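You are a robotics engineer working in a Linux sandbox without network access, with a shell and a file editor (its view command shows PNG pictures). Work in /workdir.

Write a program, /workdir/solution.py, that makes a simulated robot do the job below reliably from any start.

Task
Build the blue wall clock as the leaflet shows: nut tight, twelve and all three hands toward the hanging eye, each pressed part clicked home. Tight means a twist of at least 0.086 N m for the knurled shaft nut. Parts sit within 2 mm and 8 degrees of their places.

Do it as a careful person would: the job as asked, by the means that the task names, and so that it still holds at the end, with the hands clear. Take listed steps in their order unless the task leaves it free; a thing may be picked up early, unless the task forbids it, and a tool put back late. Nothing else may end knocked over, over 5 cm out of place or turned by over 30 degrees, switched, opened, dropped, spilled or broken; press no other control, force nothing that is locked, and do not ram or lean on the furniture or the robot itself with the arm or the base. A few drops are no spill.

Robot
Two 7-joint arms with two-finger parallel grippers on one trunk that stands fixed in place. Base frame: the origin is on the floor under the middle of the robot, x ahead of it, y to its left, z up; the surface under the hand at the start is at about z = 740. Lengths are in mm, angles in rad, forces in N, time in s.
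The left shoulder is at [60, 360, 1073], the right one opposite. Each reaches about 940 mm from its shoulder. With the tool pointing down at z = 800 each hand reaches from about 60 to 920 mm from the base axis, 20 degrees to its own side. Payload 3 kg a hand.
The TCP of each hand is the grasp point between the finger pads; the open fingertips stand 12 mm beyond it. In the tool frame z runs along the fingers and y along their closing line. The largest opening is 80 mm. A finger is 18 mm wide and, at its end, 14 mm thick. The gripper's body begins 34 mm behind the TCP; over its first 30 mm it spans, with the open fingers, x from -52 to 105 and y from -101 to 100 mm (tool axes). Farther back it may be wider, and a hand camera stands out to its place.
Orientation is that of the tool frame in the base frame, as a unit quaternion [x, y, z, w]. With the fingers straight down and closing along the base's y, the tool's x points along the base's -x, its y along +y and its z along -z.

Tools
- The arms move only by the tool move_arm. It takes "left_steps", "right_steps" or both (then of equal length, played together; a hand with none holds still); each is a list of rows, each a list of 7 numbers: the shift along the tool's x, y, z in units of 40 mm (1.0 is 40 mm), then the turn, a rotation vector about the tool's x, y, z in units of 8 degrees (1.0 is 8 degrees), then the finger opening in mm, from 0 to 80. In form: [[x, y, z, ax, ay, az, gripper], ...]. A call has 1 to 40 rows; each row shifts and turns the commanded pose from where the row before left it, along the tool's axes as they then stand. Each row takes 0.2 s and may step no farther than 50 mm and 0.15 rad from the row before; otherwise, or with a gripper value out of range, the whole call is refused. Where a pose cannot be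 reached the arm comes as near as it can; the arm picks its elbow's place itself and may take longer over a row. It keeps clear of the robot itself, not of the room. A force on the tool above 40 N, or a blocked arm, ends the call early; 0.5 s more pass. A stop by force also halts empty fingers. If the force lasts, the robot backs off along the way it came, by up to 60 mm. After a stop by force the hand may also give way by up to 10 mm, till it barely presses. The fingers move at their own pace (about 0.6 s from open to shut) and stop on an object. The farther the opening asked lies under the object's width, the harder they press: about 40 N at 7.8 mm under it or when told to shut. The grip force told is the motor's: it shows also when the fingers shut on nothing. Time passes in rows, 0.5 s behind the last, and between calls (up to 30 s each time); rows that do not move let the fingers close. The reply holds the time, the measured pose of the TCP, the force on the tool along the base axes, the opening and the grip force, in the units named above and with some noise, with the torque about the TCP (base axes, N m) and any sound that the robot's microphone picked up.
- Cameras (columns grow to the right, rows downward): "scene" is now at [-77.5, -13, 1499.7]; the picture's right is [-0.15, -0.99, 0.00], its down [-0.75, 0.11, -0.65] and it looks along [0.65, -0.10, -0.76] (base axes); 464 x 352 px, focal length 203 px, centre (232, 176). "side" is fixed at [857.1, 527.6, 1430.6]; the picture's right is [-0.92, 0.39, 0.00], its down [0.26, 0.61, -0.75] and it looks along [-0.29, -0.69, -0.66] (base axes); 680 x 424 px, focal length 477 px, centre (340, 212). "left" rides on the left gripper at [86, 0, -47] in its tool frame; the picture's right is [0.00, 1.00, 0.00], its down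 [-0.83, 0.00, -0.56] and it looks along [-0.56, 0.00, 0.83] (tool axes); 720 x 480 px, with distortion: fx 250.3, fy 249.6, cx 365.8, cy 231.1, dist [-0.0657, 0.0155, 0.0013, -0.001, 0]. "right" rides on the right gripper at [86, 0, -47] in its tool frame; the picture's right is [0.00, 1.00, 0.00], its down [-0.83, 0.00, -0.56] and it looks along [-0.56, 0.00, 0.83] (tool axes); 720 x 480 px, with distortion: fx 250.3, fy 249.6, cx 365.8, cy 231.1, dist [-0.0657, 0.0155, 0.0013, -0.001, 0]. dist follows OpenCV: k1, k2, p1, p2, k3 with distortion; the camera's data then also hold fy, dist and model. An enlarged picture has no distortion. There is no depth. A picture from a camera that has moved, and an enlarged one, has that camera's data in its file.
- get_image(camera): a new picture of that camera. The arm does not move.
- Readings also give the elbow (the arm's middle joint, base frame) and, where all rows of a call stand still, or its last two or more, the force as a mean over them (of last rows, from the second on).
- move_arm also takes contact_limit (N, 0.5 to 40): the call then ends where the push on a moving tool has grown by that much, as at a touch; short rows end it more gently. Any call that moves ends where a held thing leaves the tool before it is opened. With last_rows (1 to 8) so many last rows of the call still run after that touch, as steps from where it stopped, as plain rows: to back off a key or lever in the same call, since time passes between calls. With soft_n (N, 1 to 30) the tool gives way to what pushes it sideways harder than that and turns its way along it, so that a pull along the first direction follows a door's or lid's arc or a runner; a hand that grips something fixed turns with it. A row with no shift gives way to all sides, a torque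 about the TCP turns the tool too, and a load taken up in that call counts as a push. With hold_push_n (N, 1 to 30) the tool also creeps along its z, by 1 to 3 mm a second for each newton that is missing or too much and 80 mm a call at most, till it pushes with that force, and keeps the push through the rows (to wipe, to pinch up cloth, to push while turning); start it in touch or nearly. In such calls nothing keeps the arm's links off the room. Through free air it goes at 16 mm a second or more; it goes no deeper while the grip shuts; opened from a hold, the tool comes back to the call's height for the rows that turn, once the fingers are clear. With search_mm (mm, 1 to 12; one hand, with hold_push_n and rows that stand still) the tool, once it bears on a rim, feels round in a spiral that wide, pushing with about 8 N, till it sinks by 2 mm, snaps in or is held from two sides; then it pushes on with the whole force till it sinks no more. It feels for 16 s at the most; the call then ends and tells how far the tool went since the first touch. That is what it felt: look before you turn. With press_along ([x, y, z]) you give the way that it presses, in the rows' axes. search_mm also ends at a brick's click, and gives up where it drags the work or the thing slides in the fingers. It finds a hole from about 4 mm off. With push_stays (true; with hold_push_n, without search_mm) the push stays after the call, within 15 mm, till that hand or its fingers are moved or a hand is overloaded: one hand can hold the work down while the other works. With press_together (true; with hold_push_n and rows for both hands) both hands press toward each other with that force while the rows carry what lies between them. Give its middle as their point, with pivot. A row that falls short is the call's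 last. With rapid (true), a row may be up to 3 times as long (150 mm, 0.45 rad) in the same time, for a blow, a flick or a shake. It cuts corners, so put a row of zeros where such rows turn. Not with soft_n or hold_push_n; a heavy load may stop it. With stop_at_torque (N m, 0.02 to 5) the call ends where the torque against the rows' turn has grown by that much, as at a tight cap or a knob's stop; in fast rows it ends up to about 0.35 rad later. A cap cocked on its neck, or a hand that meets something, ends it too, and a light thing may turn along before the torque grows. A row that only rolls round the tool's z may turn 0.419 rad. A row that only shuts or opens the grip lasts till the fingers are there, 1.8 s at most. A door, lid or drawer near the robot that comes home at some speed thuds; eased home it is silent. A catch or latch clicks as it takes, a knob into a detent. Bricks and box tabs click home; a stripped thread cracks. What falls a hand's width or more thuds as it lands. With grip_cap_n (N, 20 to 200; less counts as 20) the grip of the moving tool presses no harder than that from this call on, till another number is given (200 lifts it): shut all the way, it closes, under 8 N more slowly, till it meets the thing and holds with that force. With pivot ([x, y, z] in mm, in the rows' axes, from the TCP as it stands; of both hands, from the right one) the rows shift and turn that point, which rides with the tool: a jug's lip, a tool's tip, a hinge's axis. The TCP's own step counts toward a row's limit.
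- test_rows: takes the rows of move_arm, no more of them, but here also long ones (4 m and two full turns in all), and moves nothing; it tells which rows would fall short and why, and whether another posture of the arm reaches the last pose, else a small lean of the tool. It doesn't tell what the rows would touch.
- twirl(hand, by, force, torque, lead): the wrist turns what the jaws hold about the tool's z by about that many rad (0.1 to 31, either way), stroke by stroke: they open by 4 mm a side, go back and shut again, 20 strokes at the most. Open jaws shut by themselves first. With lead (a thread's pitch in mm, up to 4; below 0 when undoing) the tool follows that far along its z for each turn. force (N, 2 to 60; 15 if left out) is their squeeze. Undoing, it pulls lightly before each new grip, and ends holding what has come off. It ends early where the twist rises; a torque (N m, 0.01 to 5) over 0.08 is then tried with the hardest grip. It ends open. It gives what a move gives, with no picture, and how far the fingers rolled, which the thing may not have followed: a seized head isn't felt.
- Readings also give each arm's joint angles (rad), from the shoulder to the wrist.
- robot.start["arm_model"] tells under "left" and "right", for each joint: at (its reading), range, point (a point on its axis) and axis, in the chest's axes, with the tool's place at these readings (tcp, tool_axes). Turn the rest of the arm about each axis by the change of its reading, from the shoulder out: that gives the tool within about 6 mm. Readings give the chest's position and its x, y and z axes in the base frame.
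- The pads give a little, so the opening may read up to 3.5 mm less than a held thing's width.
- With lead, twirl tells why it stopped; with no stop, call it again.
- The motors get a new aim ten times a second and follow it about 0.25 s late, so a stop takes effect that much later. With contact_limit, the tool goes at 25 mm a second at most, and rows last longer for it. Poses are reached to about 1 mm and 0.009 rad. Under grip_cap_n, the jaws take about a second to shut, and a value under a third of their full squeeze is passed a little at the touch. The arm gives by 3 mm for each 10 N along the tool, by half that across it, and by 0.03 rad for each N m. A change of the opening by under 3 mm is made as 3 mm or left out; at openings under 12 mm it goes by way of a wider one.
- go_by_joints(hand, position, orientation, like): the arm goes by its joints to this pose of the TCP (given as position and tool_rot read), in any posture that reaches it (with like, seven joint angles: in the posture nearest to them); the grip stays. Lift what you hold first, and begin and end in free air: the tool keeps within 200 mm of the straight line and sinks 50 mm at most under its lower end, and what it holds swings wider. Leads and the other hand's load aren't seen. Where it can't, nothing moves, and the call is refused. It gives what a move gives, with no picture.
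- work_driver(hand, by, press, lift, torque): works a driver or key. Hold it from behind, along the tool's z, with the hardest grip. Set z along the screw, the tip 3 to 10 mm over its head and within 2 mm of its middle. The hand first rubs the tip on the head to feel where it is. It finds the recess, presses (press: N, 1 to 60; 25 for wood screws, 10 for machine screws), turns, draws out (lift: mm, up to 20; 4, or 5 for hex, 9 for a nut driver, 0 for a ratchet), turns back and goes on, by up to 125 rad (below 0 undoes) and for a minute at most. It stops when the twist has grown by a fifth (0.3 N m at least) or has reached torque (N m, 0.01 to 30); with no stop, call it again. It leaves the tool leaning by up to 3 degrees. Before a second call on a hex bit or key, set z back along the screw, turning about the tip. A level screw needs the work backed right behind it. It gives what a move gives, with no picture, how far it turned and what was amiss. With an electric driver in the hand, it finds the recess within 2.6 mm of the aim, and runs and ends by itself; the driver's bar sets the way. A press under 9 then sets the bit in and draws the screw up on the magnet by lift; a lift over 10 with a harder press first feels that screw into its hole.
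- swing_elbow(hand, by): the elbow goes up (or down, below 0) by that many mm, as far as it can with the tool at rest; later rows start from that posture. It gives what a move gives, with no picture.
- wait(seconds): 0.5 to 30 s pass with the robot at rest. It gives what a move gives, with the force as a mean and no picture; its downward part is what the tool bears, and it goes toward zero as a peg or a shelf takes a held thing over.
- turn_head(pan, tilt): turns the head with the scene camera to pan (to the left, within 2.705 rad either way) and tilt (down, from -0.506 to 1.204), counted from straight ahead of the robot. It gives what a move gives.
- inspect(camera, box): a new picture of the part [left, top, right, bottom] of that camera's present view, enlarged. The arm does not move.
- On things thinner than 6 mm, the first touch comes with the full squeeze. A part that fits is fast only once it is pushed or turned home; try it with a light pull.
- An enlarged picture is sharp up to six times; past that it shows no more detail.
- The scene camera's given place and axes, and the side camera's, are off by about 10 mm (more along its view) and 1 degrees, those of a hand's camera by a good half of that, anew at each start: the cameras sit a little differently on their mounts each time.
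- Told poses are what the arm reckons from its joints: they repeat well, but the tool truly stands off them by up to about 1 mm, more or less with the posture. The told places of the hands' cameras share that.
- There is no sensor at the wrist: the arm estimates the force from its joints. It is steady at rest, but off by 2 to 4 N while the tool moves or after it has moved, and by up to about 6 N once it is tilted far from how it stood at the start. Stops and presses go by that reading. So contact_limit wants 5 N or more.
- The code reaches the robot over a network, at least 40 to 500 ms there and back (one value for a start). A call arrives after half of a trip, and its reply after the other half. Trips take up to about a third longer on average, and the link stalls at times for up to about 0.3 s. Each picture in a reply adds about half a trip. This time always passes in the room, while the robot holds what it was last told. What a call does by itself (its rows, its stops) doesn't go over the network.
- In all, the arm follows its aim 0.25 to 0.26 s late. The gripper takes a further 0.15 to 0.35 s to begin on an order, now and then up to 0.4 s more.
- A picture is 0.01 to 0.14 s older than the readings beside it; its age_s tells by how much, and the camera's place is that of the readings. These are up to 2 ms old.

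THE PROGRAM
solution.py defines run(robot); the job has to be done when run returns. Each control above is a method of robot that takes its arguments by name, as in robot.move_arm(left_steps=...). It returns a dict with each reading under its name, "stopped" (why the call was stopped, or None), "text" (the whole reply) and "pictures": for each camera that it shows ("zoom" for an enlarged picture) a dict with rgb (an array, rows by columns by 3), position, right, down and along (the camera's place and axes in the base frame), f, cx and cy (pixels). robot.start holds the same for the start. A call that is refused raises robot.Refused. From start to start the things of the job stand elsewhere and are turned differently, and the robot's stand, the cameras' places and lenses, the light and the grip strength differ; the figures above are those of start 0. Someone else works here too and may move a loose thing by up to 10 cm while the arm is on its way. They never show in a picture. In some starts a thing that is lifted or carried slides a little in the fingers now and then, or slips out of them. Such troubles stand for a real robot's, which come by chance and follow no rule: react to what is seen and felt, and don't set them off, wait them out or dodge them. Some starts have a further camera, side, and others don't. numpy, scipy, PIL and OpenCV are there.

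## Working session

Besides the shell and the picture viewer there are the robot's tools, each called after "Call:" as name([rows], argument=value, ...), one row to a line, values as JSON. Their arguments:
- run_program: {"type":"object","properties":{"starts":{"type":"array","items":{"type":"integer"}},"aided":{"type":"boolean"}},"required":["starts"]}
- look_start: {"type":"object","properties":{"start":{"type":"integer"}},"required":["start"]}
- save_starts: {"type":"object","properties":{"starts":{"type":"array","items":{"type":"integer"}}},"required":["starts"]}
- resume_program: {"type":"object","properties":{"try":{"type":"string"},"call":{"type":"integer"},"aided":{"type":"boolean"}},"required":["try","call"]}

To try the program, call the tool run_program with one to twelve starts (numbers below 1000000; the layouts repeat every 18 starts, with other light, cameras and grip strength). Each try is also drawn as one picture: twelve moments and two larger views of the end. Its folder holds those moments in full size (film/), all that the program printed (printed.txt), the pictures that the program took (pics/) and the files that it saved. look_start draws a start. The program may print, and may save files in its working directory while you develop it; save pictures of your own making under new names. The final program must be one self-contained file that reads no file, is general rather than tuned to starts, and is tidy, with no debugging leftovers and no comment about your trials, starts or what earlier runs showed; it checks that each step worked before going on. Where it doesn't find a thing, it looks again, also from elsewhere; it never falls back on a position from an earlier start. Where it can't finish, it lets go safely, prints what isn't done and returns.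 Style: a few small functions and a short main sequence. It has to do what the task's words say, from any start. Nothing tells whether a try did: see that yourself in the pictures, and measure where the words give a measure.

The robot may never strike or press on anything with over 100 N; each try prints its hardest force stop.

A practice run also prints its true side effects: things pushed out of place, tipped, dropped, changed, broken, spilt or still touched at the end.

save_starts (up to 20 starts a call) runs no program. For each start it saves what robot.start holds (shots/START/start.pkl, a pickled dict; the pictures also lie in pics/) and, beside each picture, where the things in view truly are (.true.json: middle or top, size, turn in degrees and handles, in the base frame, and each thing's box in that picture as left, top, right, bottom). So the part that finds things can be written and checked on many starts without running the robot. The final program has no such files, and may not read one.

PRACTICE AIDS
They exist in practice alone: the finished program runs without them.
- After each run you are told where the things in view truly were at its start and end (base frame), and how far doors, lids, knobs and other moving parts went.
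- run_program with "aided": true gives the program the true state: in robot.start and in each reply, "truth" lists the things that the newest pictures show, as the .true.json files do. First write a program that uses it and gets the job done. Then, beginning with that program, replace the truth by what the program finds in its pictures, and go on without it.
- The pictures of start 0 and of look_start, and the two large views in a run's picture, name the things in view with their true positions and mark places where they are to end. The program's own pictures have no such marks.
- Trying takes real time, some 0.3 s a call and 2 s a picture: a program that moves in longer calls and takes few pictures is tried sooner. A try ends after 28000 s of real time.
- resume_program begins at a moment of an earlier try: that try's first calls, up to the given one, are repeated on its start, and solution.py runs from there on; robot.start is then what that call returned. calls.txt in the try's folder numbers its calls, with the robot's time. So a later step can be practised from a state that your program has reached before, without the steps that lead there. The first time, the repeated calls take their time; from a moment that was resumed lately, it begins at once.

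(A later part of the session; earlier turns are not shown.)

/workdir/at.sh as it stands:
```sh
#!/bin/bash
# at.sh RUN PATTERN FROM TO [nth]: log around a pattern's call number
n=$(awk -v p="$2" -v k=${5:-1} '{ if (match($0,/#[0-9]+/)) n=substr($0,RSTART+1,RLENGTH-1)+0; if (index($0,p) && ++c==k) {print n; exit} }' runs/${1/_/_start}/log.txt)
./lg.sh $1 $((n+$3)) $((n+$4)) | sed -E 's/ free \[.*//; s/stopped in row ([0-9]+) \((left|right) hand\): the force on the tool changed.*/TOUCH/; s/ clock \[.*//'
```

```bash
cd /workdir; cat src/c_parts.py src/d_arm.py
```

```text
# ---------------------------------------------------------------- the kit

TABLE = 740.0
FACE = 25.7
HINDERED, DETOUR, OUT_OF_REACH = 2000, 20000, 50000  # what such a way of taking a part costs
FLIP = pose(pitch=180)


@dataclasses.dataclass(eq=False)
class Grip:
    pose: np.ndarray        # of the tool, in the part's frame
    opening: float
    width: float
    leans: tuple = (0, 45)  # it serves for a part that leans by so much
    then: object = None     # the grip with which the other hand takes the part over
    fits: bool = True       # whether the part can be built in with it
    shut: float = 0.0       # the opening asked while it holds
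    cost: float = 0.0


def grips(places, opening, width, **rest):
    """Grips at places (x, y, z, yaw of the tool), each with the hand either way round."""
    return [Grip(tool_down(place[:3], place[3] + turn), opening, width, **rest) for place in places for turn in (0, 180)]


def stud_grips():
    """A fallen stud goes from hand to hand, held by head and pin in turn."""
    by_head = grips([(0, -4.5, 9.15, 90)], 22, 8.9, leans=(0, 12))
    by_pin = [Grip(FLIP @ tool_down((x, 0, 15.8), 0), 14, 1.7, (150, 181), grip, cost=abs(x))
              for x in (0, -5.5, 5.5) for grip in by_head]
    across = [Grip(pose(pitch=-80) @ tool_down((7.3, 0, 8.5), 180), 20, 8.9, (12, 150), grip) for grip in by_pin[:2]]
    return by_head + by_pin + across


def ring_grips(height, opening, width):
    """Where there is little room, a ring is taken off its middle, and with the fingers less open."""
    return grips([(0, 0, height, 0)], opening, width) + grips([(5, 0, height, 0)], opening - 4, width, cost=100)


def nut_grips():
    """To turn the nut over, each hand takes half of its height."""
    upper_half = Grip(tool_down((0, 0, 14.9), 0), 24, 16.3)
    return ring_grips(10, 28, 16.3) + [Grip(FLIP @ tool_down((0, 0, 9), 0), 28, 16.3, (135, 181), upper_half)]


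def hand_grips(hub, blade):
    """A hand that lies on its face is taken over by its blade and laid down the right way up."""
    by_hub = grips([(0, 0, 10.6, 90)], 24, hub)
    by_blade = grips([(0, 22.5, 7.6, 90)], 20, blade, fits=False, shut=max(0.0, blade - 1.1))
    return by_hub + [Grip(FLIP @ first.pose, 24, hub, (135, 181), then) for first, then in zip(by_hub, by_blade)]


def on_wall(radius, z, angles):
    return [(*carry(pose(yaw=angle), (radius, 0, z)), angle + 90) for angle in angles]


@dataclasses.dataclass(eq=False)
class Part:
    name: str
    edges: object
    patches: list
    rest: float             # height of its origin over the table where it lies ready
    top: float              # height of its patches over its origin
    grips: list
    seat: np.ndarray        # its pose in the finished clock's case
    hover: float = 0.0      # so far over its seat it is clear of everything
    rim: float = 0.0        # no higher over its seat it has entered
    push: tuple = ()        # where on it the fingertips press it home, and their opening
    period: int = 360       # turned by so much it is the same; 0 if it is round
    vague: bool = False     # little of it shows how it is turned
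    margin: float = 58.0    # the room that it, or what it lies on, takes on the table
    squeeze: float = 200.0
    soft: float = 0.0       # the fingers may squash it by so much more than usual
    tight: bool = False     # it is felt into its seat and pressed home in the fingers
    clicks: bool = True
    rolls: bool = False
    drags: bool = True      # it can be drawn along under the fingertips
    lies: tuple = tuple(leans(14))  # how else than level it may come to lie
    doubt: float = 0.0      # it may lie so much higher or lower than thought, and then also aslant
    view: View = None       # the picture that it was found in
    pose: np.ndarray = None
    source: np.ndarray = None
    stand: np.ndarray = None
    astray: bool = False    # it has fallen or been moved, and may lie among other things
    inside: bool = False
    home: bool = False      # it has clicked, or been screwed on
    missed: list = dataclasses.field(default_factory=list)  # the tool's poses that failed to take it

    def __post_init__(self):
        self.grips += [dataclasses.replace(grip, then=None, fits=False, cost=DETOUR) for grip in self.grips if grip.then]
        self.flips = any(lean_of(lie) > 150 for lie in self.lies)
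        self.outline = np.vstack([self.edges(np.array([0.0, -1.0, z])) for z in (300, -300)[:1 + self.flips]])[:, :3]
        self.size = norm(self.outline[:, :2], axis=1).max()
        self.twins = [pose(yaw=angle) for angle in range(0, 360, self.period or 15)]

    def middle(self, m):
        """Where on the table its middle is at a pose; that of a hand lies on its blade."""
        return carry(m, (0, 20 * self.tight, 0))[:2]

    def distance(self, point):
        """How far beside the part a point lies."""
        hull = cv2.convexHull(carry(self.pose, self.outline)[:, :2].astype(np.float32))
        return -cv2.pointPolygonTest(hull, (float(point[0]), float(point[1])), True)

    def ways_in(self, frame):
        """The poses in which it is right in a clock at this pose."""
        return [frame @ self.seat @ twin for twin in self.twins[:1 if self.seat[:2, 3].any() else None]]

    def grip_at(self, m, grip):
        """The tool's pose for a grip; a small round part is taken from straight above even if it leans."""
        return m @ grip.pose if self.period else upright(m @ grip.pose, m[:3, 3])

    def fit_grips(self):
        """The grips that serve for it as it lies."""
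        return [grip for grip in self.grips if grip.leans[0] <= lean_of(self.pose) < grip.leans[1]]

    def failures_at(self, tool):
        """How often the fingers have failed at about this pose."""
        return sum((norm((tool - m)[:2, 3]) < 6) * (tool[:3, 1] @ m[:3, 1]) ** 8 for m in self.missed)

    def variants(self, m, eye, depth, pitch):
        """How it may lie otherwise than at a pose: higher or lower along a line of sight, or aslant."""
        ray = carry(inv(m), eye) / (eye[2] - m[2, 3])
        lies = [pose()] + [inv(m) @ level(m) @ lie for lie in (pose(), *self.lies) if self.doubt]
        rises = [rise for rise in around(depth, pitch) if rise >= 0 or m[2, 3] + rise > TABLE - 5]
        return [pose(*rise * ray) @ lie for rise in rises for lie in lies]

    def patience(self):
        return 3 * len(self.lies) if self.doubt > 10 else 0

    def slack(self, side=2.0):
        """How far a fit may move it: along x, y and z, and about these."""
        spread, tilt = self.doubt / 5, 5 * bool(self.doubt)
        return side + spread, side + spread, 1.5 + spread, tilt, tilt, max(tilt, 2 * bool(self.period))


def kit():
    """The parts in the leaflet's order."""
    ring = dict(rest=19.5, period=0, clicks=False)
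    washer = dict(ring, top=1, squeeze=20, lies=leans(18, 36))
    on_edge = [pose(yaw=way, pitch=90) for way in range(0, 180, 20)]
    slants = [end @ pose(pitch=slant) for end in (pose(), pose(-16.1, yaw=180)) for slant in range(-30, 31, 10)]
    hand = dict(rest=21.2, top=-0.6, rim=2.4, tight=True,
                lies=leans(14) + [pose(roll=-3.5) @ FLIP, pose(pitch=90), pose(pitch=-90)])
    fallen = [pose(yaw=way, pitch=lean) for lean in (49, 90, 135) for way in range(0, 360, 20)] + [FLIP]
    return [
        Part('case', case_edges, [Patch(BROWN, 64)], 0, 14, grips(on_wall(65, 25, (0, -90, 180)), 18, 4.4), np.eye(4),
             margin=90),
        Part('movement', movement_edges,
             [Patch(BLACK, 27), Patch(WHITE, 4, 0, (0, 21), (0, 33)), Patch(WHITE, 3, 0, (21, -4)),
              Patch(WHITE, 2.5, 0, (-21.5, -3))], 0, 17, grips([(0, 0, 30, 0), (0, 0, 30, 90)], 24, 6.7),
             pose(z=4.3), hover=11, rim=3.5, push=((0, 0, 17.5), 13), margin=45, drags=False),
        Part('battery', battery_edges, [Patch(LEAF, 6, 0, (-19, 0), (3, 0)), Patch(BRASS, 6.5, 0, (16.5, 0))], 11, 3,
             grips([(15.5, 0, 9, 0), (-15.5, 0, 9, 0)], 24, 12.9) + grips([(0, 3, 11, 90), (0, -3, 11, 90)], 62, 49, cost=38),
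             pose(0, -18.2, 12.6), hover=20, rim=14.5, push=((0, -2.3, 7), 0), margin=30, rolls=True,
             drags=False, lies=slants, doubt=6, astray=True),
        Part('rubber washer', rubber_edges, [Patch(SCARLET, 10.5, 4.5)], grips=ring_grips(6.5, 30, 20.7),
             seat=pose(z=21.8), hover=22, rim=12.5, soft=3, push=((0, 0, 1.7), 11), **washer),
        Part('dial', dial_edges, [Patch(BLUE, 62)], 14, 8,
             grips(on_wall(62.9, 21.25, [a for a in range(0, 360, 30) if a % 90]), 14, 1.2), pose(z=FACE),
             hover=19, rim=2.5, push=((0, 0, 0), 24), margin=66, clicks=False, drags=False),
        Part('brass washer', brass_edges, [Patch(SHINY, 9.5, 4.5)], grips=grips([(0, 0, 7.1, 0)], 30, 18.6),
             seat=pose(z=FACE + 0.2), hover=18, rim=8.6, push=((0, 0, 1.2), 11), **washer),
        Part('nut', nut_edges, [Patch(WHITE, 8.5, 4.3)], top=5, grips=nut_grips(),
             seat=pose(z=FACE + 0.8), hover=17.5, rim=6.3, lies=leans(18, 36) + on_edge, **ring),
        *(Part(f'stud at {hour}', stud_edges, [Patch(SHINY, 4.5)], 24.15, 2.85, stud_grips(),
               pose(yaw=-30 * hour) @ pose(0, 51.05, FACE + 2.85), hover=8, rim=3.3, push=((0, -4.5, 2.85), 0), period=0,
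               lies=fallen)
          for hour in (12, 3, 6, 9)),
        Part('short hand', short_edges, [Patch(WHITE, 3.5, 0, (0, 7), (0, 28)), Patch(WHITE, 6, 2.5)],
             grips=hand_grips(10.4, 6.9), seat=pose(z=FACE + 9.2), hover=11.5, push=((0, 0, 1.1), 7.5), **hand),
        Part('long hand', long_edges, [Patch(WHITE, 2.6, 0, (0, 7), (0, 46)), Patch(WHITE, 5.3, 2)],
             grips=hand_grips(8.9, 5.1), seat=pose(z=FACE + 12.5), hover=8.5, push=((0, 0, 1.1), 5.5), **hand),
        Part('sweep hand', sweep_edges, [Patch(SCARLET, 1.3, 0, (0, 6), (0, 48)), Patch(SCARLET, 4.3)],
             grips=hand_grips(7.4, 0.6), seat=pose(z=FACE + 16.7), hover=5, push=((0, 0, 1.9), 0), **hand),
        Part('bezel', bezel_edges, [Patch(SHINY, 67, 60)], 0.5, 12, [Grip(tool_down((78.5, 0, 15), 180), 20, 7.4)],
             pose(z=FACE + 9.2), hover=15, rim=5, push=((0, 0, 13), 60), period=180, margin=84,
             vague=True, drags=False, lies=leans(14, 28))]


# ---------------------------------------------------------------- the arms

CAMERA = pose(86.2, 0, -47.4, pitch=-34.27) @ pose(yaw=90)
REACH = 790.0
CRAMPED = 302.0
TIP = 12.0
MEETING = 540.0, 0.0, TABLE + 185


class Ear:
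    """Counts the clicks that are still owed: a snap pays one, and a catch that pops open owes one more."""

    def __init__(self):
        self.owed, self.snapped = 0, False

    def hear(self, reply):
        for sound in re.findall('snap|click|pop', ' '.join(re.findall('heard.*', reply['text']))):
            self.owed = self.owed + 1 if sound == 'pop' else max(0, self.owed - 1)
            self.snapped |= sound != 'pop'
        return reply


class Arm:
    """One arm with its hand camera; grasp is the pose of what it holds, in the tool's frame."""

    def __init__(self, robot, side, ear):
        self.robot, self.side, self.ear = robot, side, ear
        self.hand = 1 if side == 'left' else -1
        self.shoulder = np.array([60.0, 360.0 * self.hand])
        self.other = None
        self.lens = robot.start['pictures'][side]
        self.mount = CAMERA
        self.posture = list(robot.start[f'{side}_joint angles'])
        self.aside = tool_down((420, 520 * self.hand, TABLE + 340), 0)
        self.opening = 80.0
        self.grasp, self.hold, self.held_width = None, None, 0.0
        self.read(robot.start)

    def read(self, reply):
        get = lambda name: np.array(reply[f'{self.side}_{name}'], float)
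        self.tool = pose(*get('position'))
        self.tool[:3, :3] = Rotation.from_quat(get('tool_rot')).as_matrix()
        self.force, self.width = get('force'), float(get('gripper_width'))
        return self.ear.hear(reply)

    def play(self, rows, **options):
        """Tells whether the rows ran to their end."""
        rows = [[*map(float, row), self.opening] for row in rows]
        reply = self.read(self.robot.move_arm(**{f'{self.side}_steps': rows}, **options))
        if self.grasp is not None and (not self.holds() or 'left the tool' in reply['text']):
            raise Missing('it has left the fingers')
        return not reply['stopped']

    def move(self, *goals, step=40.0, **options):
        """Moves through the goals in rows of at most a step; tells whether it went all the way."""
        rows = []
        for here, goal in zip((self.tool, *goals), goals):
            shift = goal[:3, 3] - here[:3, 3]
            turn = Rotation.from_matrix(here[:3, :3].T @ goal[:3, :3]).as_rotvec()
            n = max(1, math.ceil(norm(shift) / step), math.ceil(norm(turn) / 0.14))
            for k in range(n):
                axes = here[:3, :3] @ Rotation.from_rotvec(turn * k / n).as_matrix()
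                rows.append(np.r_[shift @ axes / n / 40, np.degrees(turn) / n / 8])
        return all(self.play(rows[first:first + 40], **options) for first in range(0, len(rows), 40))

    def stay(self, seconds, **options):
        self.play(np.zeros((round(seconds / 0.2), 6)), **options)

    def lift(self, height, step=25.0):
        self.move(raised(self.tool, height), step=step)

    def lower(self, depth, step=1.5, limit=6):
        """Goes down till it touches something."""
        return not self.move(raised(self.tool, -depth), step=step, contact_limit=limit)

    def span(self, m):
        return norm(m[:2, 3] - self.shoulder)

    def twist(self, m):
        """The wrist's angle at a pose of the tool; the arms are mirror images."""
        return wrap(self.hand * (yaw_of(m) - bearing(m[:3, 3], self.shoulder)) + 45) - 45

    def pointing_down(self, point, twist):
        return tool_down(point, self.hand * twist + bearing(point, self.shoulder))

    def effort(self, m):
        """How awkward a pose of the tool is; it should not lean to the side where the hand is long."""
        twist, span = self.twist(m), self.span(m)
        strain = 0.02 * span + max(0, span - 740, 3 * (CRAMPED - 15 - span)) + 0.1 * abs(twist) + 150 * (m[2, 0] < -0.1)
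        return strain + OUT_OF_REACH * (not (250 < span < REACH and -205 < twist < 115))

    def near(self, m, reach=REACH - 15):
        """The pose nearest to this one that is well within reach."""
        return pose(*(m[:2, 3] - self.shoulder) * (np.clip(self.span(m), CRAMPED, reach) / self.span(m) - 1)) @ m

    def travel(self, goal, height=TABLE + 100):
        """Goes up, across and down to a goal, turning the wrist the way it has room."""
        height = max(height, min(self.tool[2, 3], goal[2, 3]))
        ends = [np.r_[m[:2, 3], max(height, m[2, 3]), self.twist(m)] for m in (self.tool, goal)]
        way = [self.near(self.pointing_down(p[:3], p[3]), REACH) for p in np.linspace(*ends, 4)]
        if norm(ends[0] - ends[1]) < 60:
            way = [way[0], way[-1]]
        if not self.move(*way[int(self.tool[2, 3] > height - 1):], goal, step=45) or norm((self.tool - goal)[:3, 3]) > 15:
            self.unwind()
            raise Trouble(f'the {self.side} arm did not get through')

    def park(self):
        self.travel(self.aside, TABLE + 220)

    def unwind(self):
        """Goes aside by the joints, back into the posture that the arm began in."""
        self.lift(max(0.0, MEETING[2] - self.tool[2, 3]))
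        with contextlib.suppress(self.robot.Refused):
            self.read(self.robot.go_by_joints(hand=self.side, position=self.aside[:3, 3].tolist(),
                                              orientation=[0, 1, 0, 0], like=self.posture))

    def stand_by(self):
        """The pose from which the hand meets the other."""
        return tool_down(np.add(MEETING, (0, 170 * self.hand, 0)), -90 * self.hand)

    def settle(self, goal, point=(0, 0, 0)):
        """Corrects till a point of the tool is where it would be at the goal."""
        for _ in range(3):
            miss = carry(goal, point) - carry(self.tool, point)
            if np.abs(miss).max() < 0.6:
                break
            self.move(pose(*0.8 * miss * (np.abs(miss) > 0.5)) @ self.tool)

    def grip(self, opening, **options):
        self.opening = min(80.0, float(opening))
        self.stay(0.6 if opening else 1.0, **options)

    def take(self, part, grip):
        """Shuts the fingers on a part."""
        self.grip(grip.shut, grip_cap_n=part.squeeze)
        self.stay(0.6)
        tolerance = 0.8 + 0.07 * grip.width
        if not -tolerance - part.soft < self.width - grip.width < tolerance:
            raise Trouble('the fingers did not close on it')
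        self.grasp, self.hold, self.held_width = inv(self.tool) @ part.pose, grip, self.width

    def holds(self):
        return self.grasp is not None and -max(0.6, 0.6 * self.held_width) < self.width - self.held_width < 2.5

    def press(self):
        """Presses down ever harder, giving way sideways, till a snap has been heard or the arm stops."""
        inward = (self.shoulder - self.tool[:2, 3]) / self.span(self.tool)
        for _ in range(15):
            depth = 2.3 if self.force[2] < 31 else 7.0
            give = 0.15 * self.force[:2] + 0.12 * depth * inward
            if self.ear.snapped or not self.move(pose(*give, -depth) @ self.tool, step=2.5):
                break

    def ease(self):
        """Takes the load off the tool."""
        self.stay(0.2)
        for _ in range(3):
            if self.force[2] > 4:
                self.move(pose(*0.15 * self.force[:2], 0.3 * self.force[2]) @ self.tool, step=4)

    def release(self, gap=6.0):
        self.grasp = None
        self.ease()
        self.grip(self.width + gap)
        self.lift(35)

    def look(self, points, margin):
        """An enlarged picture of some points and so many mm around them."""
        q = carry(inv(self.tool @ self.mount), points)
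        slopes = q[:, :2] / q[:, 2:].clip(20)
        k1, k2 = self.lens['dist'][:2]
        r2 = (slopes ** 2).sum(1, keepdims=True).clip(0, 3)
        uv = self.lens['f'] * slopes * (1 + k1 * r2 + k2 * r2 ** 2) + [self.lens['cx'], self.lens['cy']]
        low, high = uv.min(0).clip(0, [720, 480]), uv.max(0).clip(0, [720, 480])
        half = (high - low) / 2 + margin * self.lens['f'] / q[:, 2].clip(20).mean()
        half = np.array([1.5, 1.0]) * np.clip(max(half / [1.5, 1.0]), 30, 240)
        centre = ((low + high) / 2).clip(half, [720, 480] - half)
        return self.picture(np.r_[centre - half, centre + half])

    def picture(self, box=(0, 0, 720, 480)):
        zoom = self.ear.hear(self.robot.inspect(camera=self.side, box=[round(v) for v in box]))['pictures']['zoom']
        axes = Rotation.from_matrix(np.c_[zoom['right'], zoom['down'], zoom['along']]).as_matrix()
        self.tool = self.tool.copy()
        self.tool[:3, :3] = axes @ CAMERA[:3, :3].T
        return zoom

    def view(self, picture):
        return View(picture, self.tool, self.mount, self.width)

    def calibrate(self):
        """Finds the camera's true place on the hand from pictures of the fingers."""
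        sights = []
        for opening in (16, 50, 80):
            self.grip(opening)
            self.stay(0.2)
            picture = self.picture([250 - opening, 250 - opening / 8, 470 + opening, 420 + opening * 0.7])
            sights.append((View(picture, np.eye(4), CAMERA), fingers(self.width)))
        rough, _ = locate(sights[1:2], np.eye(4), (14, 14, 18), (3, 3, 3, 0.5, 0.5, 0.5), step=2)
        found, agree = fit(sights, rough, (3, 3, 3, 1, 1, 1), 1.5)
        self.mount = inv(found) @ CAMERA
        return agree > 0.6
```

```bash
cd /workdir; cat src/a_geom.py src/z_debug.py; cat y11.py | head -80
```

```text
"""Builds the blue wall clock as its leaflet shows.

Each part is found roughly by its colour and then exactly by fitting a model of its edges to an
enlarged picture of a hand camera. The same fit on the fingers tells how that camera is mounted.
Lengths are in mm, angles in degrees, poses are 4 x 4 matrices. A part's own frame has z up and
y toward twelve o'clock.
"""
import collections
import contextlib
import dataclasses
import itertools
import math
import re

import cv2
import numpy as np
from scipy import ndimage
from scipy.spatial.distance import cdist
from scipy.spatial.transform import Rotation


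class Trouble(Exception):
    """A step did not work."""


class Missing(Trouble):
    """A part is not where it was."""


class Stuck(Exception):
    """The job cannot go on."""


# ---------------------------------------------------------------- poses

def pose(x=0.0, y=0.0, z=0.0, yaw=0.0, pitch=0.0, roll=0.0):
    m = np.eye(4)
    m[:3, :3] = Rotation.from_euler('ZYX', [yaw, pitch, roll], degrees=True).as_matrix()
    m[:3, 3] = x, y, z
    return m


inv = np.linalg.inv
norm = np.linalg.norm


def carry(m, points):
    return np.asarray(points, float) @ m[:3, :3].T + m[:3, 3]


def wrap(angle, period=360.0):
    return (angle + period / 2) % period - period / 2


def around(limit, pitch):
    return np.arange(-round(limit / pitch), round(limit / pitch) + 1) * pitch


def yaw_of(m):
    return math.degrees(math.atan2(-m[0, 1], m[1, 1]))


def lean_of(m):
    """How far a part leans from upright."""
    return math.degrees(math.acos(np.clip(m[2, 2], -1, 1)))


def slant_of(tool):
    """How far the fingers are from pointing down."""
    return 180 - lean_of(tool)


def angle_between(a, b):
    return math.degrees(Rotation.from_matrix(a[:3, :3].T @ b[:3, :3]).magnitude())


def level(m):
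    return pose(*m[:3, 3], yaw_of(m))


def unrolled(m):
    return pose(*m[:3, 3], math.degrees(math.atan2(m[1, 0], m[0, 0])), -math.degrees(math.asin(m[2, 0])))


def raised(m, dz):
    return pose(z=dz) @ m


def leans(*angles):
    """Turns that lean a thing by these angles, in eight directions."""
    return [pose(yaw=way) @ pose(pitch=angle) @ pose(yaw=-way) for angle in angles for way in range(0, 360, 45)]


def tool_down(point, yaw):
    """The tool pose at a point with the fingers down; at yaw 0 its camera looks ahead."""
    return pose(*point, yaw, 180)


def upright(tool, point):
    """The tool turned about a point till its fingers point down."""
    turned = tool_down((0, 0, 0), yaw_of(tool))
    return pose(*point - carry(turned, carry(inv(tool), point))) @ turned


def back(tool, distance):
    return tool @ pose(z=-distance)


# ---- development only
import pickle, time, traceback, sys
_LOG = open('log.txt', 'w'); _N = [0]; _SEEN = []
def say(*a):
    print(*[np.round(x, 2) if isinstance(x, (np.ndarray, float)) else x for x in a], file=_LOG, flush=True)
_print = print
def print(*a, **k):
    _print(*a, **k)
    if 'file' not in k: say('!!', *a)
import warnings; warnings.filterwarnings('ignore', 'Gimbal')
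def ps(m):
    r = Rotation.from_matrix(m[:3, :3]).as_euler('ZYX', degrees=True)
    if abs(r[2]) > 90: r = Rotation.from_matrix((m @ pose(pitch=180))[:3, :3]).as_euler('ZYX', degrees=True)
    return '[%.2f %.2f %.2f | %.1f %.1f %.1f]' % (*m[:3, 3], *r)
class Spy:
    def __init__(self, robot): self._r = robot; self.start = robot.start; self.Refused = robot.Refused; self.truth = {}
    def __getattr__(self, name):
        def call(**kw):
            rep = getattr(self._r, name)(**kw); _N[0] += 1; self.last = rep; self.kw = kw
            if name == 'inspect':
                self.zoom = _N[0]
                h = re.findall('heard.*', rep['text'])
                if h: say('  inspect', h)
            return rep
        return call
_read = Arm.read
def _r(self, reply):
    _read(self, reply)
    if reply is not self.robot.start:
        extra = [l for l in reply['text'].split('\n') if l and not re.match(r'(time|left_|right_|chest|head |left joints|right joints|truth|stops so far)', l)]
        opts = ' '.join(f'{k[:7]}={v}' for k, v in self.robot.kw.items() if not k.endswith('steps'))
        say(f"  #{_N[0]} t{reply['time']:.1f} {self.side[0]}", ps(self.tool), 'w%.1f/%.0f' % (self.width, self.opening), 'g%.0f' % reply[self.side + '_gripper_force'], 'F', *self.force.round(1), 'Mz', reply[self.side + '_moment'][2], 'Q' + ','.join('%.1f' % q for q in reply[self.side + '_joint angles']), opts, '|', ' | '.join(extra)[:300])
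    return reply
Arm.read = _r
_vinit = View.__init__
def _vi(self, picture, tool, mount, opening=None):
    _vinit(self, picture, tool, mount, opening); self.meta = dict(call=_N[0], tool=tool.copy(), mount=mount, opening=opening, f=picture['f'], cx=picture['cx'], cy=picture['cy']); _LAST[0] = self
_LAST = [None]
View.__init__ = _vi
def _note(kind, name, view, m, agree, **kw):
    _SEEN.append(dict(view.meta, kind=kind, name=name, m=m, agree=agree, **kw)); pickle.dump(_SEEN, open('seen.pkl', 'wb'))
_see = see
def see(arm, part, guess, within, *a, **k):
    t0 = time.time(); m, agree, sight = _see(arm, part, guess, within, *a, **k)
    who = sys._getframe(1).f_code.co_name
    if who == 'spot': who = sys._getframe(2).f_code.co_name
    say(f'see#{_N[0]} {who} {part.name}', ps(m), 'q%.2f' % agree, 'moved', ps(inv(guess) @ m), '%.1fs' % (time.time() - t0))
    _note(who, part.name, sight[0], m, agree, guess=guess); return m, agree, sight
_sih = see_in_hand
def see_in_hand(arm, part):
    g0 = arm.grasp; _sih(arm, part); v = _LAST[0]
    q = fit([(v, part.edges)], arm.grasp, (.01,) * 3 + (0,) * 3, .1)[1]
    say(f'hand#{_N[0]} {part.name}', ps(pose(pitch=180) @ arm.grasp), 'q%.2f' % q, 'was', ps(pose(pitch=180) @ g0), 'free', fit([(v, part.edges)], arm.grasp, (3, 3, 3, 0, 0, 0), 1)[0][:3, 3]); _note('hand', part.name, v, arm.grasp, q, guess=g0)
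_lp = likely_poses
def likely_poses(view, part, centre, radius):
    out = _lp(view, part, centre, radius); _note('wide', part.name, view, np.eye(4), 0, centre=centre, radius=radius)
    say(f'likely#{_N[0]} {part.name} r{radius}', [(round(float(s), 2), int(m[0, 3]), int(m[1, 3])) for s, m in sorted(out, key=lambda p: -p[0])[:6]]); return out
_cal = Arm.calibrate
def _c(self):
    ok = _cal(self); say('cal', self.side, ok, ps(inv(CAMERA) @ self.mount)); return ok
Arm.calibrate = _c
_B = [None]
def _state(bench):
    return dict(call=_N[0], arm=bench.arm.side, built=[p.name for p in bench.built], parts={p.name: (p.pose, p.source, p.home, p.inside, p.doubt, p.stand, bench.ear.owed, p.astray) for p in bench.parts},
                arms={a.side: dict(mount=a.mount, opening=a.opening, lens={k: v for k, v in a.lens.items() if k != 'rgb'}, grasp=a.grasp, held_width=a.held_width, hold=a.hold and a.hold.__dict__ | dict(then=None)) for a in bench.arms})
_STATES = {}
def _wrap(name):
    f = globals()[name]
    def g(bench, *a, **k):
        _B[0] = bench; tag = f"{name} {getattr(a[0], 'name', '')}"
        say(f'==== #{_N[0]}', tag, 'clock', ps(bench.case.pose))
        _STATES[_N[0], tag] = _state(bench); pickle.dump(_STATES, open('states.pkl', 'wb'))
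        out = f(bench, *a, **k)
        if name == 'recover' and 'truth' in bench.arm.robot.last: say('   truth', [(t['name'], t['centre'], t['yaw'], t['tilt']) for t in bench.arm.robot.last['truth'] if t['name'].split()[-1] == a[0].name.split()[0 if 'stud' in a[0].name else -1] or a[0].name in t['name']])
        if name == 'fasten': say('   owed', a[0].name, bench.ear.owed)
        if name == 'height_in_seat': say('   check z %.2f' % out)
        if name == 'grab': say('   grabbed', ps(a[0].pose), 'cost %.0f' % a[1].cost, a[1].arm.side)
        return out
    globals()[name] = g
for _n in 'build_in grab draw_nearer insert push screw_down fasten height_in_seat recover hand_over draw_out'.split(): _wrap(_n)
def _off(name):
    f = getattr(Arm, name)
    def g(self, *a, **k):
        out = f(self, *a, **k); b = _B[0]
        if b and len(b.built) < 15 and (name != 'stay' or 'search_mm' in k):
            p = b.parts[len(b.built)]
            if self.grasp is not None:
                d = inv(b.seat(p)) @ self.tool @ self.grasp
                if norm(d[:3, 3]) < 40: say(f'   off after {name}', ps(d))
            elif name != 'settle':
                d = inv(b.seat(p)) @ self.tool @ pose(z=TIP)
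                if norm(d[:3, 3]) < 40: say(f'   tips after {name}', ps(d))
        return out
    setattr(Arm, name, g)
for _n in 'settle lower stay press'.split(): _off(_n)
def restore(robot, run_dir, call):
    S = [s for (c, tag), s in pickle.load(open(f'/workdir/runs/{run_dir}/states.pkl', 'rb')).items() if c == call][0]
    _N[0] = call; rep = robot.wait(seconds=.5)
    robot.start = dict(rep, pictures={k: a['lens'] for k, a in S['arms'].items()})
    bench = Bench(robot)
    for a in bench.arms:
        a.__dict__.update(S['arms'][a.side])
        if a.side == S['arm']: bench.arm = a
    for p in bench.parts: p.pose, p.source, p.home, p.inside, p.doubt, p.stand, bench.ear.owed, p.astray = S['parts'][p.name]
    for p in bench.parts: p.view = View(dict(rgb=np.zeros((9, 9, 3)), f=1, cx=1, cy=1), np.eye(4), np.eye(4))
    bench.built = [p for p in bench.parts if p.name in S['built']]; _B[0] = bench
    return bench
_run = run
def run(robot):
    try: main(Spy(robot))
    except BaseException: say(traceback.format_exc()); raise
main = _run

import random
TRUE = {'stud':'hour stud','short':'short clock hand','long':'long clock hand','sweep':'sweep hand', 'nut': 'knurled shaft nut', 'brass': 'brass shaft washer', 'rubber': 'rubber shaft washer', 'battery': 'clock battery', 'bezel': 'glazed clock bezel'}
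DROP = [None]
_play = Arm.play
def play(self, rows, **options):
    if DROP[0] is not None and self.grasp is not None and sys._getframe(3).f_code.co_name == 'travel' and (sys._getframe(4).f_code.co_name == 'bring_over' or DROP[0] < .9):
        k = min(len(rows) - 1, int(len(rows) * DROP[0])); DROP[0] = None; say('INJECT drop at row', k, 'of', len(rows))
        rows = [[*map(float, row), self.opening if i < k else min(80., self.width + 8)] for i, row in enumerate(rows[:k + 2])]
        self.read(self.robot.move_arm(**{f'{self.side}_steps': rows}, **options)); self.opening = rows[-1][-1]
        raise Missing('injected')
    return _play(self, rows, **options)
Arm.play = play

def main(robot):
    rnd = random.Random(int(robot.start['pictures']['scene']['rgb'].sum())); flip = rnd.random() < .45; inner = build_in; count = [0]
    def injected(bench, part):
        k = bench.parts.index(part); p = (0, .05, .15, .5, .05, 0, .35 * (not flip), .45, .45, .45, .45, .4, .4, .4, .1)[k]
        how = min(.99, rnd.uniform(.55, .85) if k == 3 else rnd.uniform(.25, 1.0)) if rnd.random() < p and count[0] < 5 else None
        try:
            if how is not None: say('TRIAL', part.name, how); count[0] += 1
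            DROP[0] = how
            if part is bench.nut and flip:
                say('TRIAL flip'); count[0] += 1; part.pose = part.pose @ pose(z=5.5) @ FLIP
                try:
                    put_in(bench, part)
                except Trouble as e:
                    print('flip failed', e); recover(bench, part, [e])
                part.astray = True
            inner(bench, part)
        except (Stuck, Trouble) as e:
            if how is None or k < 7: raise
            print('GAVE UP', part.name, e); bench.arm.release(); part.inside = True; bench.ear.owed = 0; bench.built.append(part)
    globals()['build_in'] = injected
    _run(robot)
```

```bash
cd /workdir; cat f.sh lg.sh; W=190 ./lg.sh 028_604 225 310 | cut -c1-190
```

```text
#!/bin/bash
# f.sh RUN PATTERN FROM TO [nth]: like at.sh without the plain moves
W=${W:-170} ./at.sh "$@" | grep -v "^  #.*w[0-9.]*/[0-9]* g[0-9]* F [-0-9. ]*\(seconds=0.[56]\)\?$" | grep -v "^   off after settle\|^==== #[0-9]* \(height_in\|fasten\)" | sed -E "s/np.float64//g; s/ grip_ca=[0-9.]*//; s/ hand=(left|right) positio.*/ UNWIND/; s/'hour stud', //g; s/\.0([,\)\]])/\1/g"
#!/bin/bash
# lg.sh RUN FROMCALL TOCALL
awk -v a=$2 -v b=${3:-99999} '{ if (match($0,/#[0-9]+/)) n=substr($0,RSTART+1,RLENGTH-1)+0; if (n>=a && n<=b) print }' runs/${1/_/_start}/log.txt | sed -E 's/ Mz [-0-9.]*//; '"${Q:+#}"'s/ Q[-0-9.,]*//
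 s/stopped in row ([0-9]+) \((left|right) hand\): the force on the tool changed by as much as was asked; the commanded pose is now the measured one/TOUCH/; s/; the commanded pose is now the measured one//; s/ moved \[/ d[/; s/ [0-9.]+s$//; s/ +\| *$//; s/([0-9]\.[0-9])0 /\1 /g; s/ t[0-9.]+ / /; s/ -?0\.[0-4] -?0\.[0-4]\]/]/g' | cut -c1-${W:-200}
  #225 l [637.7 242.1 793.8 | -59.7] w28.3/0 g0 F 1.2 -0.7 -0.2
  #226 l [636.2 243.4 776.0 | -59.9] w0.0/0 g34 F -1.8 -0.4 0.0
  #227 l [636.2 242.4 773.9 | -59.9] w0.0/0 g34 F 0.2 -0.6 -2.2
  #228 l [636.2 242.4 773.8 | -59.9] w0.0/0 g34 F 0.1 -0.6 -2.1
  #229 l [636.2 242.4 763.5 | -59.9] w0.0/0 g34 F -0.8 -0.4 0.5 contact=6 | stopped in row 7 (left hand): the force on the tool changed by as much as was asked; the commanded pose now lies o
  #230 l [636.9 235.6 763.5 | -59.7] w0.0/0 g34 F -3.0 3.9 5.2 hold_pu=5
  #231 l [636.9 235.5 763.5 | -59.7] w0.0/0 g35 F -2.7 3.7 5.2
  #232 l [636.1 234.6 763.3 | -59.7] w0.0/0 g34 F -1.1 1.3 1.0
  #233 l [635.9 235.1 807.4 | -59.7] w0.0/0 g34 F 0.8 0.9 -1.1
  #234 l [637.2 242.6 1011.0 | 0.1 15.2 -0.3] w79.9/80 g0 F -0.1 -1.0 -0.7
likely#235 rubber washer r130 [(0.84, 635, 238)]
see#236 seek rubber washer [638.16 238.69 749.85 | -0.1 -26.6 0.7] q1.0 d[2.47 0.21 -10.15 | -0.1 -26.6 0.7]
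  #237 l [697.5 239.0 813.6 | -0.0] w79.9/80 g0 F -0.7 0.7 0.1
see#238 sight_up rubber washer [637.23 238.87 750.17 | 0.2 0.5 -0.9] q0.98 d[-0.69 0.18 0.7 | -0.0 27.1 -1.5]
  #239 l [606.7 239.1 812.0 | 0.5] w79.9/80 g0 F -0.3 -1.0 -0.1
see#240 sight_up rubber washer [636.7 238.8 750.11 | 0.2] q1.0 d[-0.53 -0.07 -0.07 | -0.0 -0.9 0.9]
   truth [('rubber shaft washer', [637.0, 239.0, 750.0], -163.0, 0), ('brass shaft washer', [593.0, 239.0, 760.0], -105.0, 0)]
  #241 l [765.3 39.7 841.1 | -30.9] w79.9/80 g0 F 0.0 0.1 0.2
see#242 see_clock movement [742.7 53.57 744.8 | -90.5] q0.89 d[0.06 -0.34 -0.12 | -0.0]
==== #242 grab rubber washer clock [742.7 53.57 740.5 | -90.5]
  #243 l [667.2 290.2 813.4 | 60.4] w31.9/30 g0 F -1.0 -2.1 0.7
see#244 sight_up rubber washer [636.93 239.06 749.63 | 60.2] q0.95 d[-0.08 0.57 0.16 | 0.0]
  #245 l [636.4 239.3 780.1 | 60.0] w29.0/30 g0 F -1.8 -1.1 0.9
see#246 sight_up rubber washer [636.43 238.61 750.33 | 60.2] q1.0 d[-0.64 0.2 0.7 | -0.0]
  #247 l [636.7 239.3 778.8 | 60.2] w29.0/30 g0 F 0.0 -0.2 -0.5
  #248 l [636.9 239.2 761.7 | 60.0] w29.0/30 g0 F -0.8 -1.9 0.4 contact=8 | stopped in row 8 (left hand): the force on the tool changed by as much as was asked; the commanded pose now lies o
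  #249 l [636.8 239.2 761.9 | 60.0] w17.3/0 g19 F -0.2 -1.4 0.3 grip_ca=20
  #250 l [636.8 239.2 761.9 | 60.0] w17.3/0 g19 F -0.3 -1.5 0.4
   grabbed [636.82 239.05 749.89 | 60.2] cost 2160 left
hand#251 rubber washer [-0.11 -0.02 -12.01 | 0.2] q0.03 was [-0.11 -0.02 -12.01 | 0.2] free [-1.28  0.64 12.21]
  #252 l [637.0 239.1 770.9 | 60.0] w17.3/0 g19 F -0.8 -0.5 -0.4
==== #252 insert rubber washer clock [742.7 53.57 740.5 | -90.5]
  #253 l [742.7 54.1 811.1 | -30.9 0.6 0.1] w11.8/0 g0 F -1.9 0.0 -0.9  | stopped in row 14 (left hand): the held thing left the tool
!! rubber washer: it has left the fingers
==== #253 recover rubber washer clock [742.7 53.57 740.5 | -90.5]
  #254 l [742.7 53.9 811.2 | -30.7 0.5 0.1] w0.5/0 g0 F -1.9 0.0 0.6 seconds=0.6
  #255 l [742.7 53.9 811.2 | -30.7 0.5 0.1] w0.5/0 g0 F -1.9 -0.4 0.5
  #256 l [742.7 53.9 811.2 | -30.7 0.5 0.1] w7.2/6 g0 F -2.0 -0.1 0.7
  #257 l [742.4 53.6 846.6 | -30.7 0.5 -0.0] w7.2/6 g0 F -2.3 1.6 -0.5
   truth [('rubber shaft washer', [772.0, 96.0, 755.0], 55.0, 110), ('brass shaft washer', [593.0, 239.0, 760.0], -105.0, 0)]
==== #257 fasten rubber washer clock [742.7 53.57 740.5 | -90.5]
==== #257 height_in_seat rubber washer clock [742.7 53.57 740.5 | -90.5]
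see#258 see_clock movement [742.88 53.42 744.99 | -90.5] q0.88 d[0.15 0.18 0.19 | 0.0]
see#259 height_in_seat rubber washer [743.9 52.42 772.79 | -90.5] q0.07 d[0.99 1.03 4.05 | 0.0]
  #260 l [765.8 40.8 840.2 | -30.7] w7.2/6 g0 F -0.5 -0.9 -0.4
see#261 see_clock movement [742.97 53.48 744.63 | -90.5] q0.95 d[-0.06 0.09 -0.36 | -0.0]
see#262 height_in_seat rubber washer [744.04 54.63 775.27 | -90.5] q0.1 d[-1.16 1.06 6.89 | -0.0]
   check z inf
==== #262 push rubber washer clock [742.97 53.48 740.33 | -90.5]
  #263 l [777.0 63.7 840.8 | -0.8] w11.0/11 g0 F -0.8 -0.3 0.1
see#264 see_clock movement [742.94 53.69 744.64 | -90.6] q0.97 d[-0.21 -0.03 0.01 | -0.0]
  #265 l [742.7 54.4 801.5 | -0.3] w11.0/11 g0 F -0.6 1.3 0.3
  #266 l [742.9 52.9 791.6 | -0.5] w11.0/11 g0 F -0.6 -0.4 -1.1
  #267 l [743.0 54.2 788.6 | -0.3] w11.0/11 g0 F -0.4 -1.8 -0.4
  #268 l [743.1 54.0 774.6 | -0.3] w11.0/11 g0 F -0.8 0.8 1.8 contact=6
   tips after lower [-0.27 0.2 0.46 | 90.2]
  #269 l [743.1 54.0 774.6 | -0.3] w11.0/11 g0 F -0.3 0.7 2.1
  #270 l [743.2 54.1 808.2 | -0.3] w11.0/11 g0 F 1.0 -1.9 0.3
==== #270 height_in_seat rubber washer clock [742.94 53.69 740.34 | -90.6]
see#271 see_clock movement [742.97 53.74 744.81 | -90.6] q0.78 d[-0.05 0.03 0.16 | -0.0]
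see#272 height_in_seat rubber washer [741.97 53.74 776.59 | -90.6] q0.07 d[0.01 -1.0 8.03 | -0.0]
  #273 l [776.3 64.7 841.6 | -0.5] w11.0/11 g0 F -0.7 -1.3 -0.5
see#274 see_clock movement [743.02 53.77 745.16 | -90.6] q0.92 d[-0.04 0.04 0.36 | 0.0]
see#275 height_in_seat rubber washer [744.08 52.87 775.8 | -90.6] q0.12 d[0.89 1.07 6.89 | -0.0]
   check z inf
!! rubber washer: it is not seen in its seat
==== #275 recover rubber washer clock [743.02 53.77 740.86 | -90.6]
  #276 l [776.4 64.6 841.5 | -0.5] w11.0/11 g0 F -0.9 -1.6 -0.4 seconds=0.6
  #277 l [776.4 64.6 841.5 | -0.5] w11.0/11 g0 F -0.8 -1.5 -0.5
  #278 l [776.4 64.6 841.5 | -0.5] w17.0/17 g0 F -0.9 -1.5 -0.3
  #279 l [776.8 64.8 875.6 | -0.5] w17.0/17 g0 F -0.5 0.0 -0.2
  #280 l [776.9 64.9 842.1 | 0.1] w79.7/80 g0 F -0.1 -0.5 -0.3
see#281 see_clock movement [743.21 54.04 744.6 | -90.5] q0.94 d[-0.27 0.19 -0.56 | 0.0]
  #282 l [643.7 98.1 1010.1 | 0.0 15.1 0.4] w79.7/80 g0 F 0.3 0.4 -1.4
likely#283 rubber washer r130 [(0.43, 770, 96)]
see#284 seek rubber washer [775.8 95.62 751.69 | 0.1 0.4 22.0] q0.9 d[5.29 -0.39 -8.31 | 0.1 0.4 22.0]
  #285 l [794.2 107.8 816.9 | 0.0] w79.7/80 g0 F -0.5 0.4 0.0
see#286 sight_up rubber washer [773.69 95.32 755.7 | 0.6 -4.6 15.8] q0.69 d[-2.14 1.22 3.82 | 2.3 -4.4 -6.2]
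  #287 l [743.4 96.3 814.6 | -0.5 -0.2 -0.5] w79.7/80 g0 F -0.8 -1.3 -1.6
see#288 sight_up rubber washer [773.52 96.12 754.66 | -6.1 -27.7 30.0] q0.76 d[-0.25 0.5 -1.21 | 0.5 -24.0 12.2]
==== #288 draw_out rubber washer clock [743.21 54.04 740.3 | -90.5]
  #289 l [773.4 95.5 804.7 | -30.0] w51.6/0 g0 F 0.4 -2.2 1.8
  #290 l [774.4 96.0 789.8 | -30.0] w23.8/0 g0 F -0.1 1.3 -0.3
  #291 l [773.2 95.8 784.9 | -30.0] w0.0/0 g0 F -0.9 0.9 1.6
  #292 l [773.7 95.5 777.4 | -30.0 -0.2 0.5] w0.0/0 g0 F 0.1 -2.5 2.2 contact=6 | stopped in row 8 (left hand): the force on the tool changed by as much as was asked; the commanded pose now 
  #293 l [772.6 126.4 775.5 | -30.0] w0.0/0 g2 F 1.9 -2.7 4.3 hold_pu=5
  #294 l [772.6 126.4 775.5 | -30.0] w0.0/0 g2 F 1.4 -2.6 4.3
  #295 l [772.5 126.5 775.5 | -29.9] w0.0/0 g1 F 1.4 -0.9 2.8
  #296 l [772.9 127.9 819.2 | -30.0] w0.0/0 g0 F -1.4 -1.5 -1.7
  #297 l [776.1 64.6 840.6 | 0.0] w79.9/80 g0 F -1.3 0.6 0.8
see#298 see_clock movement [748.97 58.47 745.15 | -84.1] q0.94 d[-4.48 5.71 0.55 | 6.5]
  #299 l [660.2 138.9 1009.4 | -0.1 14.6 -0.2] w79.9/80 g0 F -0.8 -1.0 -1.1
likely#300 rubber washer r130 [(0.4, 772, 103)]
see#301 seek rubber washer [777.59 102.76 750.89 | 0.5 1.9 8.0] q0.98 d[5.05 -0.36 -9.11 | 0.5 1.9 8.0]
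  #302 l [795.8 116.3 815.4 | 0.0] w79.9/80 g0 F -0.1 0.7 -0.5
see#303 sight_up rubber washer [774.17 103.17 756.3 | -0.2 -2.5 9.5] q0.69 d[-3.59 1.18 5.18 | -0.1 -4.4 1.4]
  #304 l [744.2 103.1 816.5 | 0.0] w79.9/80 g0 F -0.3 -1.4 -0.4
see#305 sight_up rubber washer [774.4 103.34 755.75 | -6.9 -26.4 25.3] q0.79 d[0.21 0.07 -0.58 | -2.3 -24.7 14.6]
==== #305 draw_out rubber washer clock [748.97 58.47 740.85 | -84.1]
  #306 l [774.9 103.1 806.8 | -29.9] w51.8/0 g0 F 0.0 0.0 -0.1
  #307 l [775.0 103.2 788.6 | -30.0] w31.9/0 g0 F 1.8 0.7 -0.6
  #308 l [774.3 103.4 785.6 | -30.0] w15.8/0 g0 F -1.5 -1.4 -1.1
  #309 l [774.7 102.9 777.2 | -30.0] w0.0/0 g0 F 0.5 0.5 -0.2 contact=6 | stopped in row 7 (left hand): the force on the tool changed by as much as was asked; the commanded pose now lies on 
  #310 l [744.0 102.3 774.3 | -29.9] w0.0/0 g0 F 3.2 -2.0 3.8 hold_pu=5
```

```bash
cd /workdir; grep -nE "^TRIAL|^!!|^INJECT|truth|^==== .* (build_in|hand_over|draw_out)" runs/028_start612/log.txt | cut -c1-220 | head -70
```

```text
67:TRIAL movement 0.84
68:==== #70 build_in movement clock [737.24 -13.06 737.99 | -105.5 -0.0 -0.0]
85:INJECT drop at row 17 of 21
87:!! movement: injected
99:   truth [('quartz clock movement', [719.0, -16.0, 771.0], -89.0, 0)]
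159:==== #138 build_in battery clock [737.02 -13.18 740.68 | -105.5 -0.0 -0.0]
216:==== #180 build_in rubber washer clock [737.42 -13.48 740.14 | -105.5 -0.0 -0.0]
250:==== #204 build_in dial clock [737.02 -12.93 740.44 | -105.5 -0.0 -0.0]
292:==== #235 build_in brass washer clock [739.26 -7.27 739.10 | -104.9 -0.0 -0.0]
329:==== #262 build_in nut clock [739.47 -7.34 739.33 | -104.9 -0.0 -0.0]
496:TRIAL stud at 12 0.37
497:==== #416 build_in stud at 12 clock [739.94 -6.64 738.89 | -105.5 0.0 -0.0]
532:INJECT drop at row 2 of 8
534:!! stud at 12: injected
547:   truth [('hour stud', [554.0, -120.0, 761.0], -79.0, 0), ('hour stud', [510.0, -129.0, 761.0], -79.0, 0), ('hour stud', [562.0, -164.0, 761.0], -79.0, 0), ('hour stud', [630.0, -115.0, 745.0], -31.0, 180)]
562:==== #468 hand_over stud at 12 clock [700.61 -36.16 740.12 | -105.8 0.0 -0.0]
636:==== #528 build_in stud at 3 clock [700.66 -36.27 740.25 | -105.8 0.0 -0.0]
713:TRIAL stud at 6 0.87
714:==== #589 build_in stud at 6 clock [700.44 -35.44 740.13 | -106.0 -0.0 -0.0]
733:INJECT drop at row 6 of 8
735:!! stud at 6: injected
741:   truth [('hour stud', [651.0, -23.0, 769.0], -130.0, 41), ('hour stud', [686.0, -84.0, 766.0], -35.0, 0), ('hour stud', [562.0, -164.0, 761.0], -79.0, 0), ('hour stud', [750.0, -49.0, 766.0], 15.0, 0)]
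750:!! stud at 6: it is not seen in its seat
766:==== #628 draw_out stud at 6 clock [700.33 -35.50 740.28 | -106.0 -0.0 -0.0]
784:   truth [('hour stud', [652.0, -21.0, 767.0], -11.0, 0), ('hour stud', [687.0, -84.0, 766.0], -35.0, 0), ('hour stud', [562.0, -164.0, 761.0], -79.0, 0), ('hour stud', [750.0, -49.0, 766.0], 15.0, 0)]
795:!! stud at 6: the fingers do not get down beside it
810:   truth [('hour stud', [652.0, -21.0, 767.0], -11.0, 0), ('hour stud', [687.0, -84.0, 766.0], -35.0, 0), ('hour stud', [562.0, -164.0, 761.0], -79.0, 0), ('hour stud', [750.0, -49.0, 766.0], 15.0, 0)]
822:!! stud at 6: the fingers do not get down beside it
837:   truth [('hour stud', [652.0, -21.0, 767.0], -11.0, 0), ('hour stud', [687.0, -84.0, 766.0], -35.0, 0), ('hour stud', [562.0, -164.0, 761.0], -79.0, 0), ('hour stud', [750.0, -49.0, 766.0], 15.0, 0)]
849:!! stud at 6: the fingers do not get down beside it
864:   truth [('hour stud', [652.0, -21.0, 767.0], -11.0, 0), ('hour stud', [687.0, -84.0, 766.0], -35.0, 0), ('hour stud', [562.0, -164.0, 761.0], -79.0, 0), ('hour stud', [750.0, -49.0, 766.0], 15.0, 0)]
877:!! stud at 6: the fingers do not get down beside it
892:   truth [('hour stud', [652.0, -21.0, 767.0], -11.0, 0), ('hour stud', [687.0, -84.0, 766.0], -35.0, 0), ('hour stud', [562.0, -164.0, 761.0], -79.0, 0), ('hour stud', [750.0, -49.0, 766.0], 15.0, 0)]
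905:!! stud at 6: the fingers do not get down beside it
921:   truth [('hour stud', [652.0, -21.0, 767.0], -11.0, 0), ('hour stud', [687.0, -84.0, 766.0], -35.0, 0), ('hour stud', [562.0, -164.0, 761.0], -79.0, 0), ('hour stud', [750.0, -49.0, 766.0], 15.0, 0)]
933:!! stud at 6: the fingers do not get down beside it
948:   truth [('hour stud', [652.0, -21.0, 767.0], -11.0, 0), ('hour stud', [687.0, -84.0, 766.0], -35.0, 0), ('hour stud', [562.0, -164.0, 761.0], -79.0, 0), ('hour stud', [750.0, -49.0, 766.0], 15.0, 0)]
961:!! stud at 6: the fingers do not get down beside it
976:   truth [('hour stud', [652.0, -21.0, 767.0], -11.0, 0), ('hour stud', [687.0, -84.0, 766.0], -35.0, 0), ('hour stud', [562.0, -164.0, 761.0], -79.0, 0), ('hour stud', [750.0, -49.0, 766.0], 15.0, 0)]
989:!! stud at 6: the fingers do not get down beside it
1004:   truth [('hour stud', [652.0, -21.0, 767.0], -11.0, 0), ('hour stud', [687.0, -84.0, 766.0], -35.0, 0), ('hour stud', [562.0, -164.0, 761.0], -79.0, 0), ('hour stud', [750.0, -49.0, 766.0], 15.0, 0)]
1016:!! stud at 6: the fingers do not get down beside it
1017:!! GAVE UP stud at 6 the stud at 6 is not fast in its place
1021:==== #836 build_in stud at 9 clock [700.97 -35.71 740.19 | -106.0 -0.0 -0.0]
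1073:TRIAL short hand 0.67
1074:==== #873 build_in short hand clock [700.81 -35.38 739.98 | -106.1 -0.0 -0.0]
1091:INJECT drop at row 5 of 8
1093:!! short hand: injected
1099:   truth [('short clock hand', [689.0, -66.0, 767.0], -101.0, 0), ('long clock hand', [563.0, -273.0, 760.0], -79.0, 0), ('sweep hand', [571.0, -328.0, 761.0], -79.0, 0)]
1108:!! short hand: it is not seen in its seat
1125:==== #911 draw_out short hand clock [700.83 -35.32 740.27 | -106.1 -0.0 -0.0]
1147:   truth [('short clock hand', [689.0, -51.0, 767.0], -101.0, 0), ('long clock hand', [563.0, -273.0, 760.0], -79.0, 0), ('sweep hand', [571.0, -328.0, 761.0], -79.0, 0)]
1190:==== #962 build_in long hand clock [700.07 -32.35 739.96 | -107.1 -0.0 -0.0]
1230:==== #991 build_in sweep hand clock [701.11 -36.01 740.06 | -107.3 -0.0 -0.0]
1266:==== #1016 build_in bezel clock [701.32 -36.04 740.22 | -107.3 -0.0 -0.0]
1328:!! The clock is built.
```

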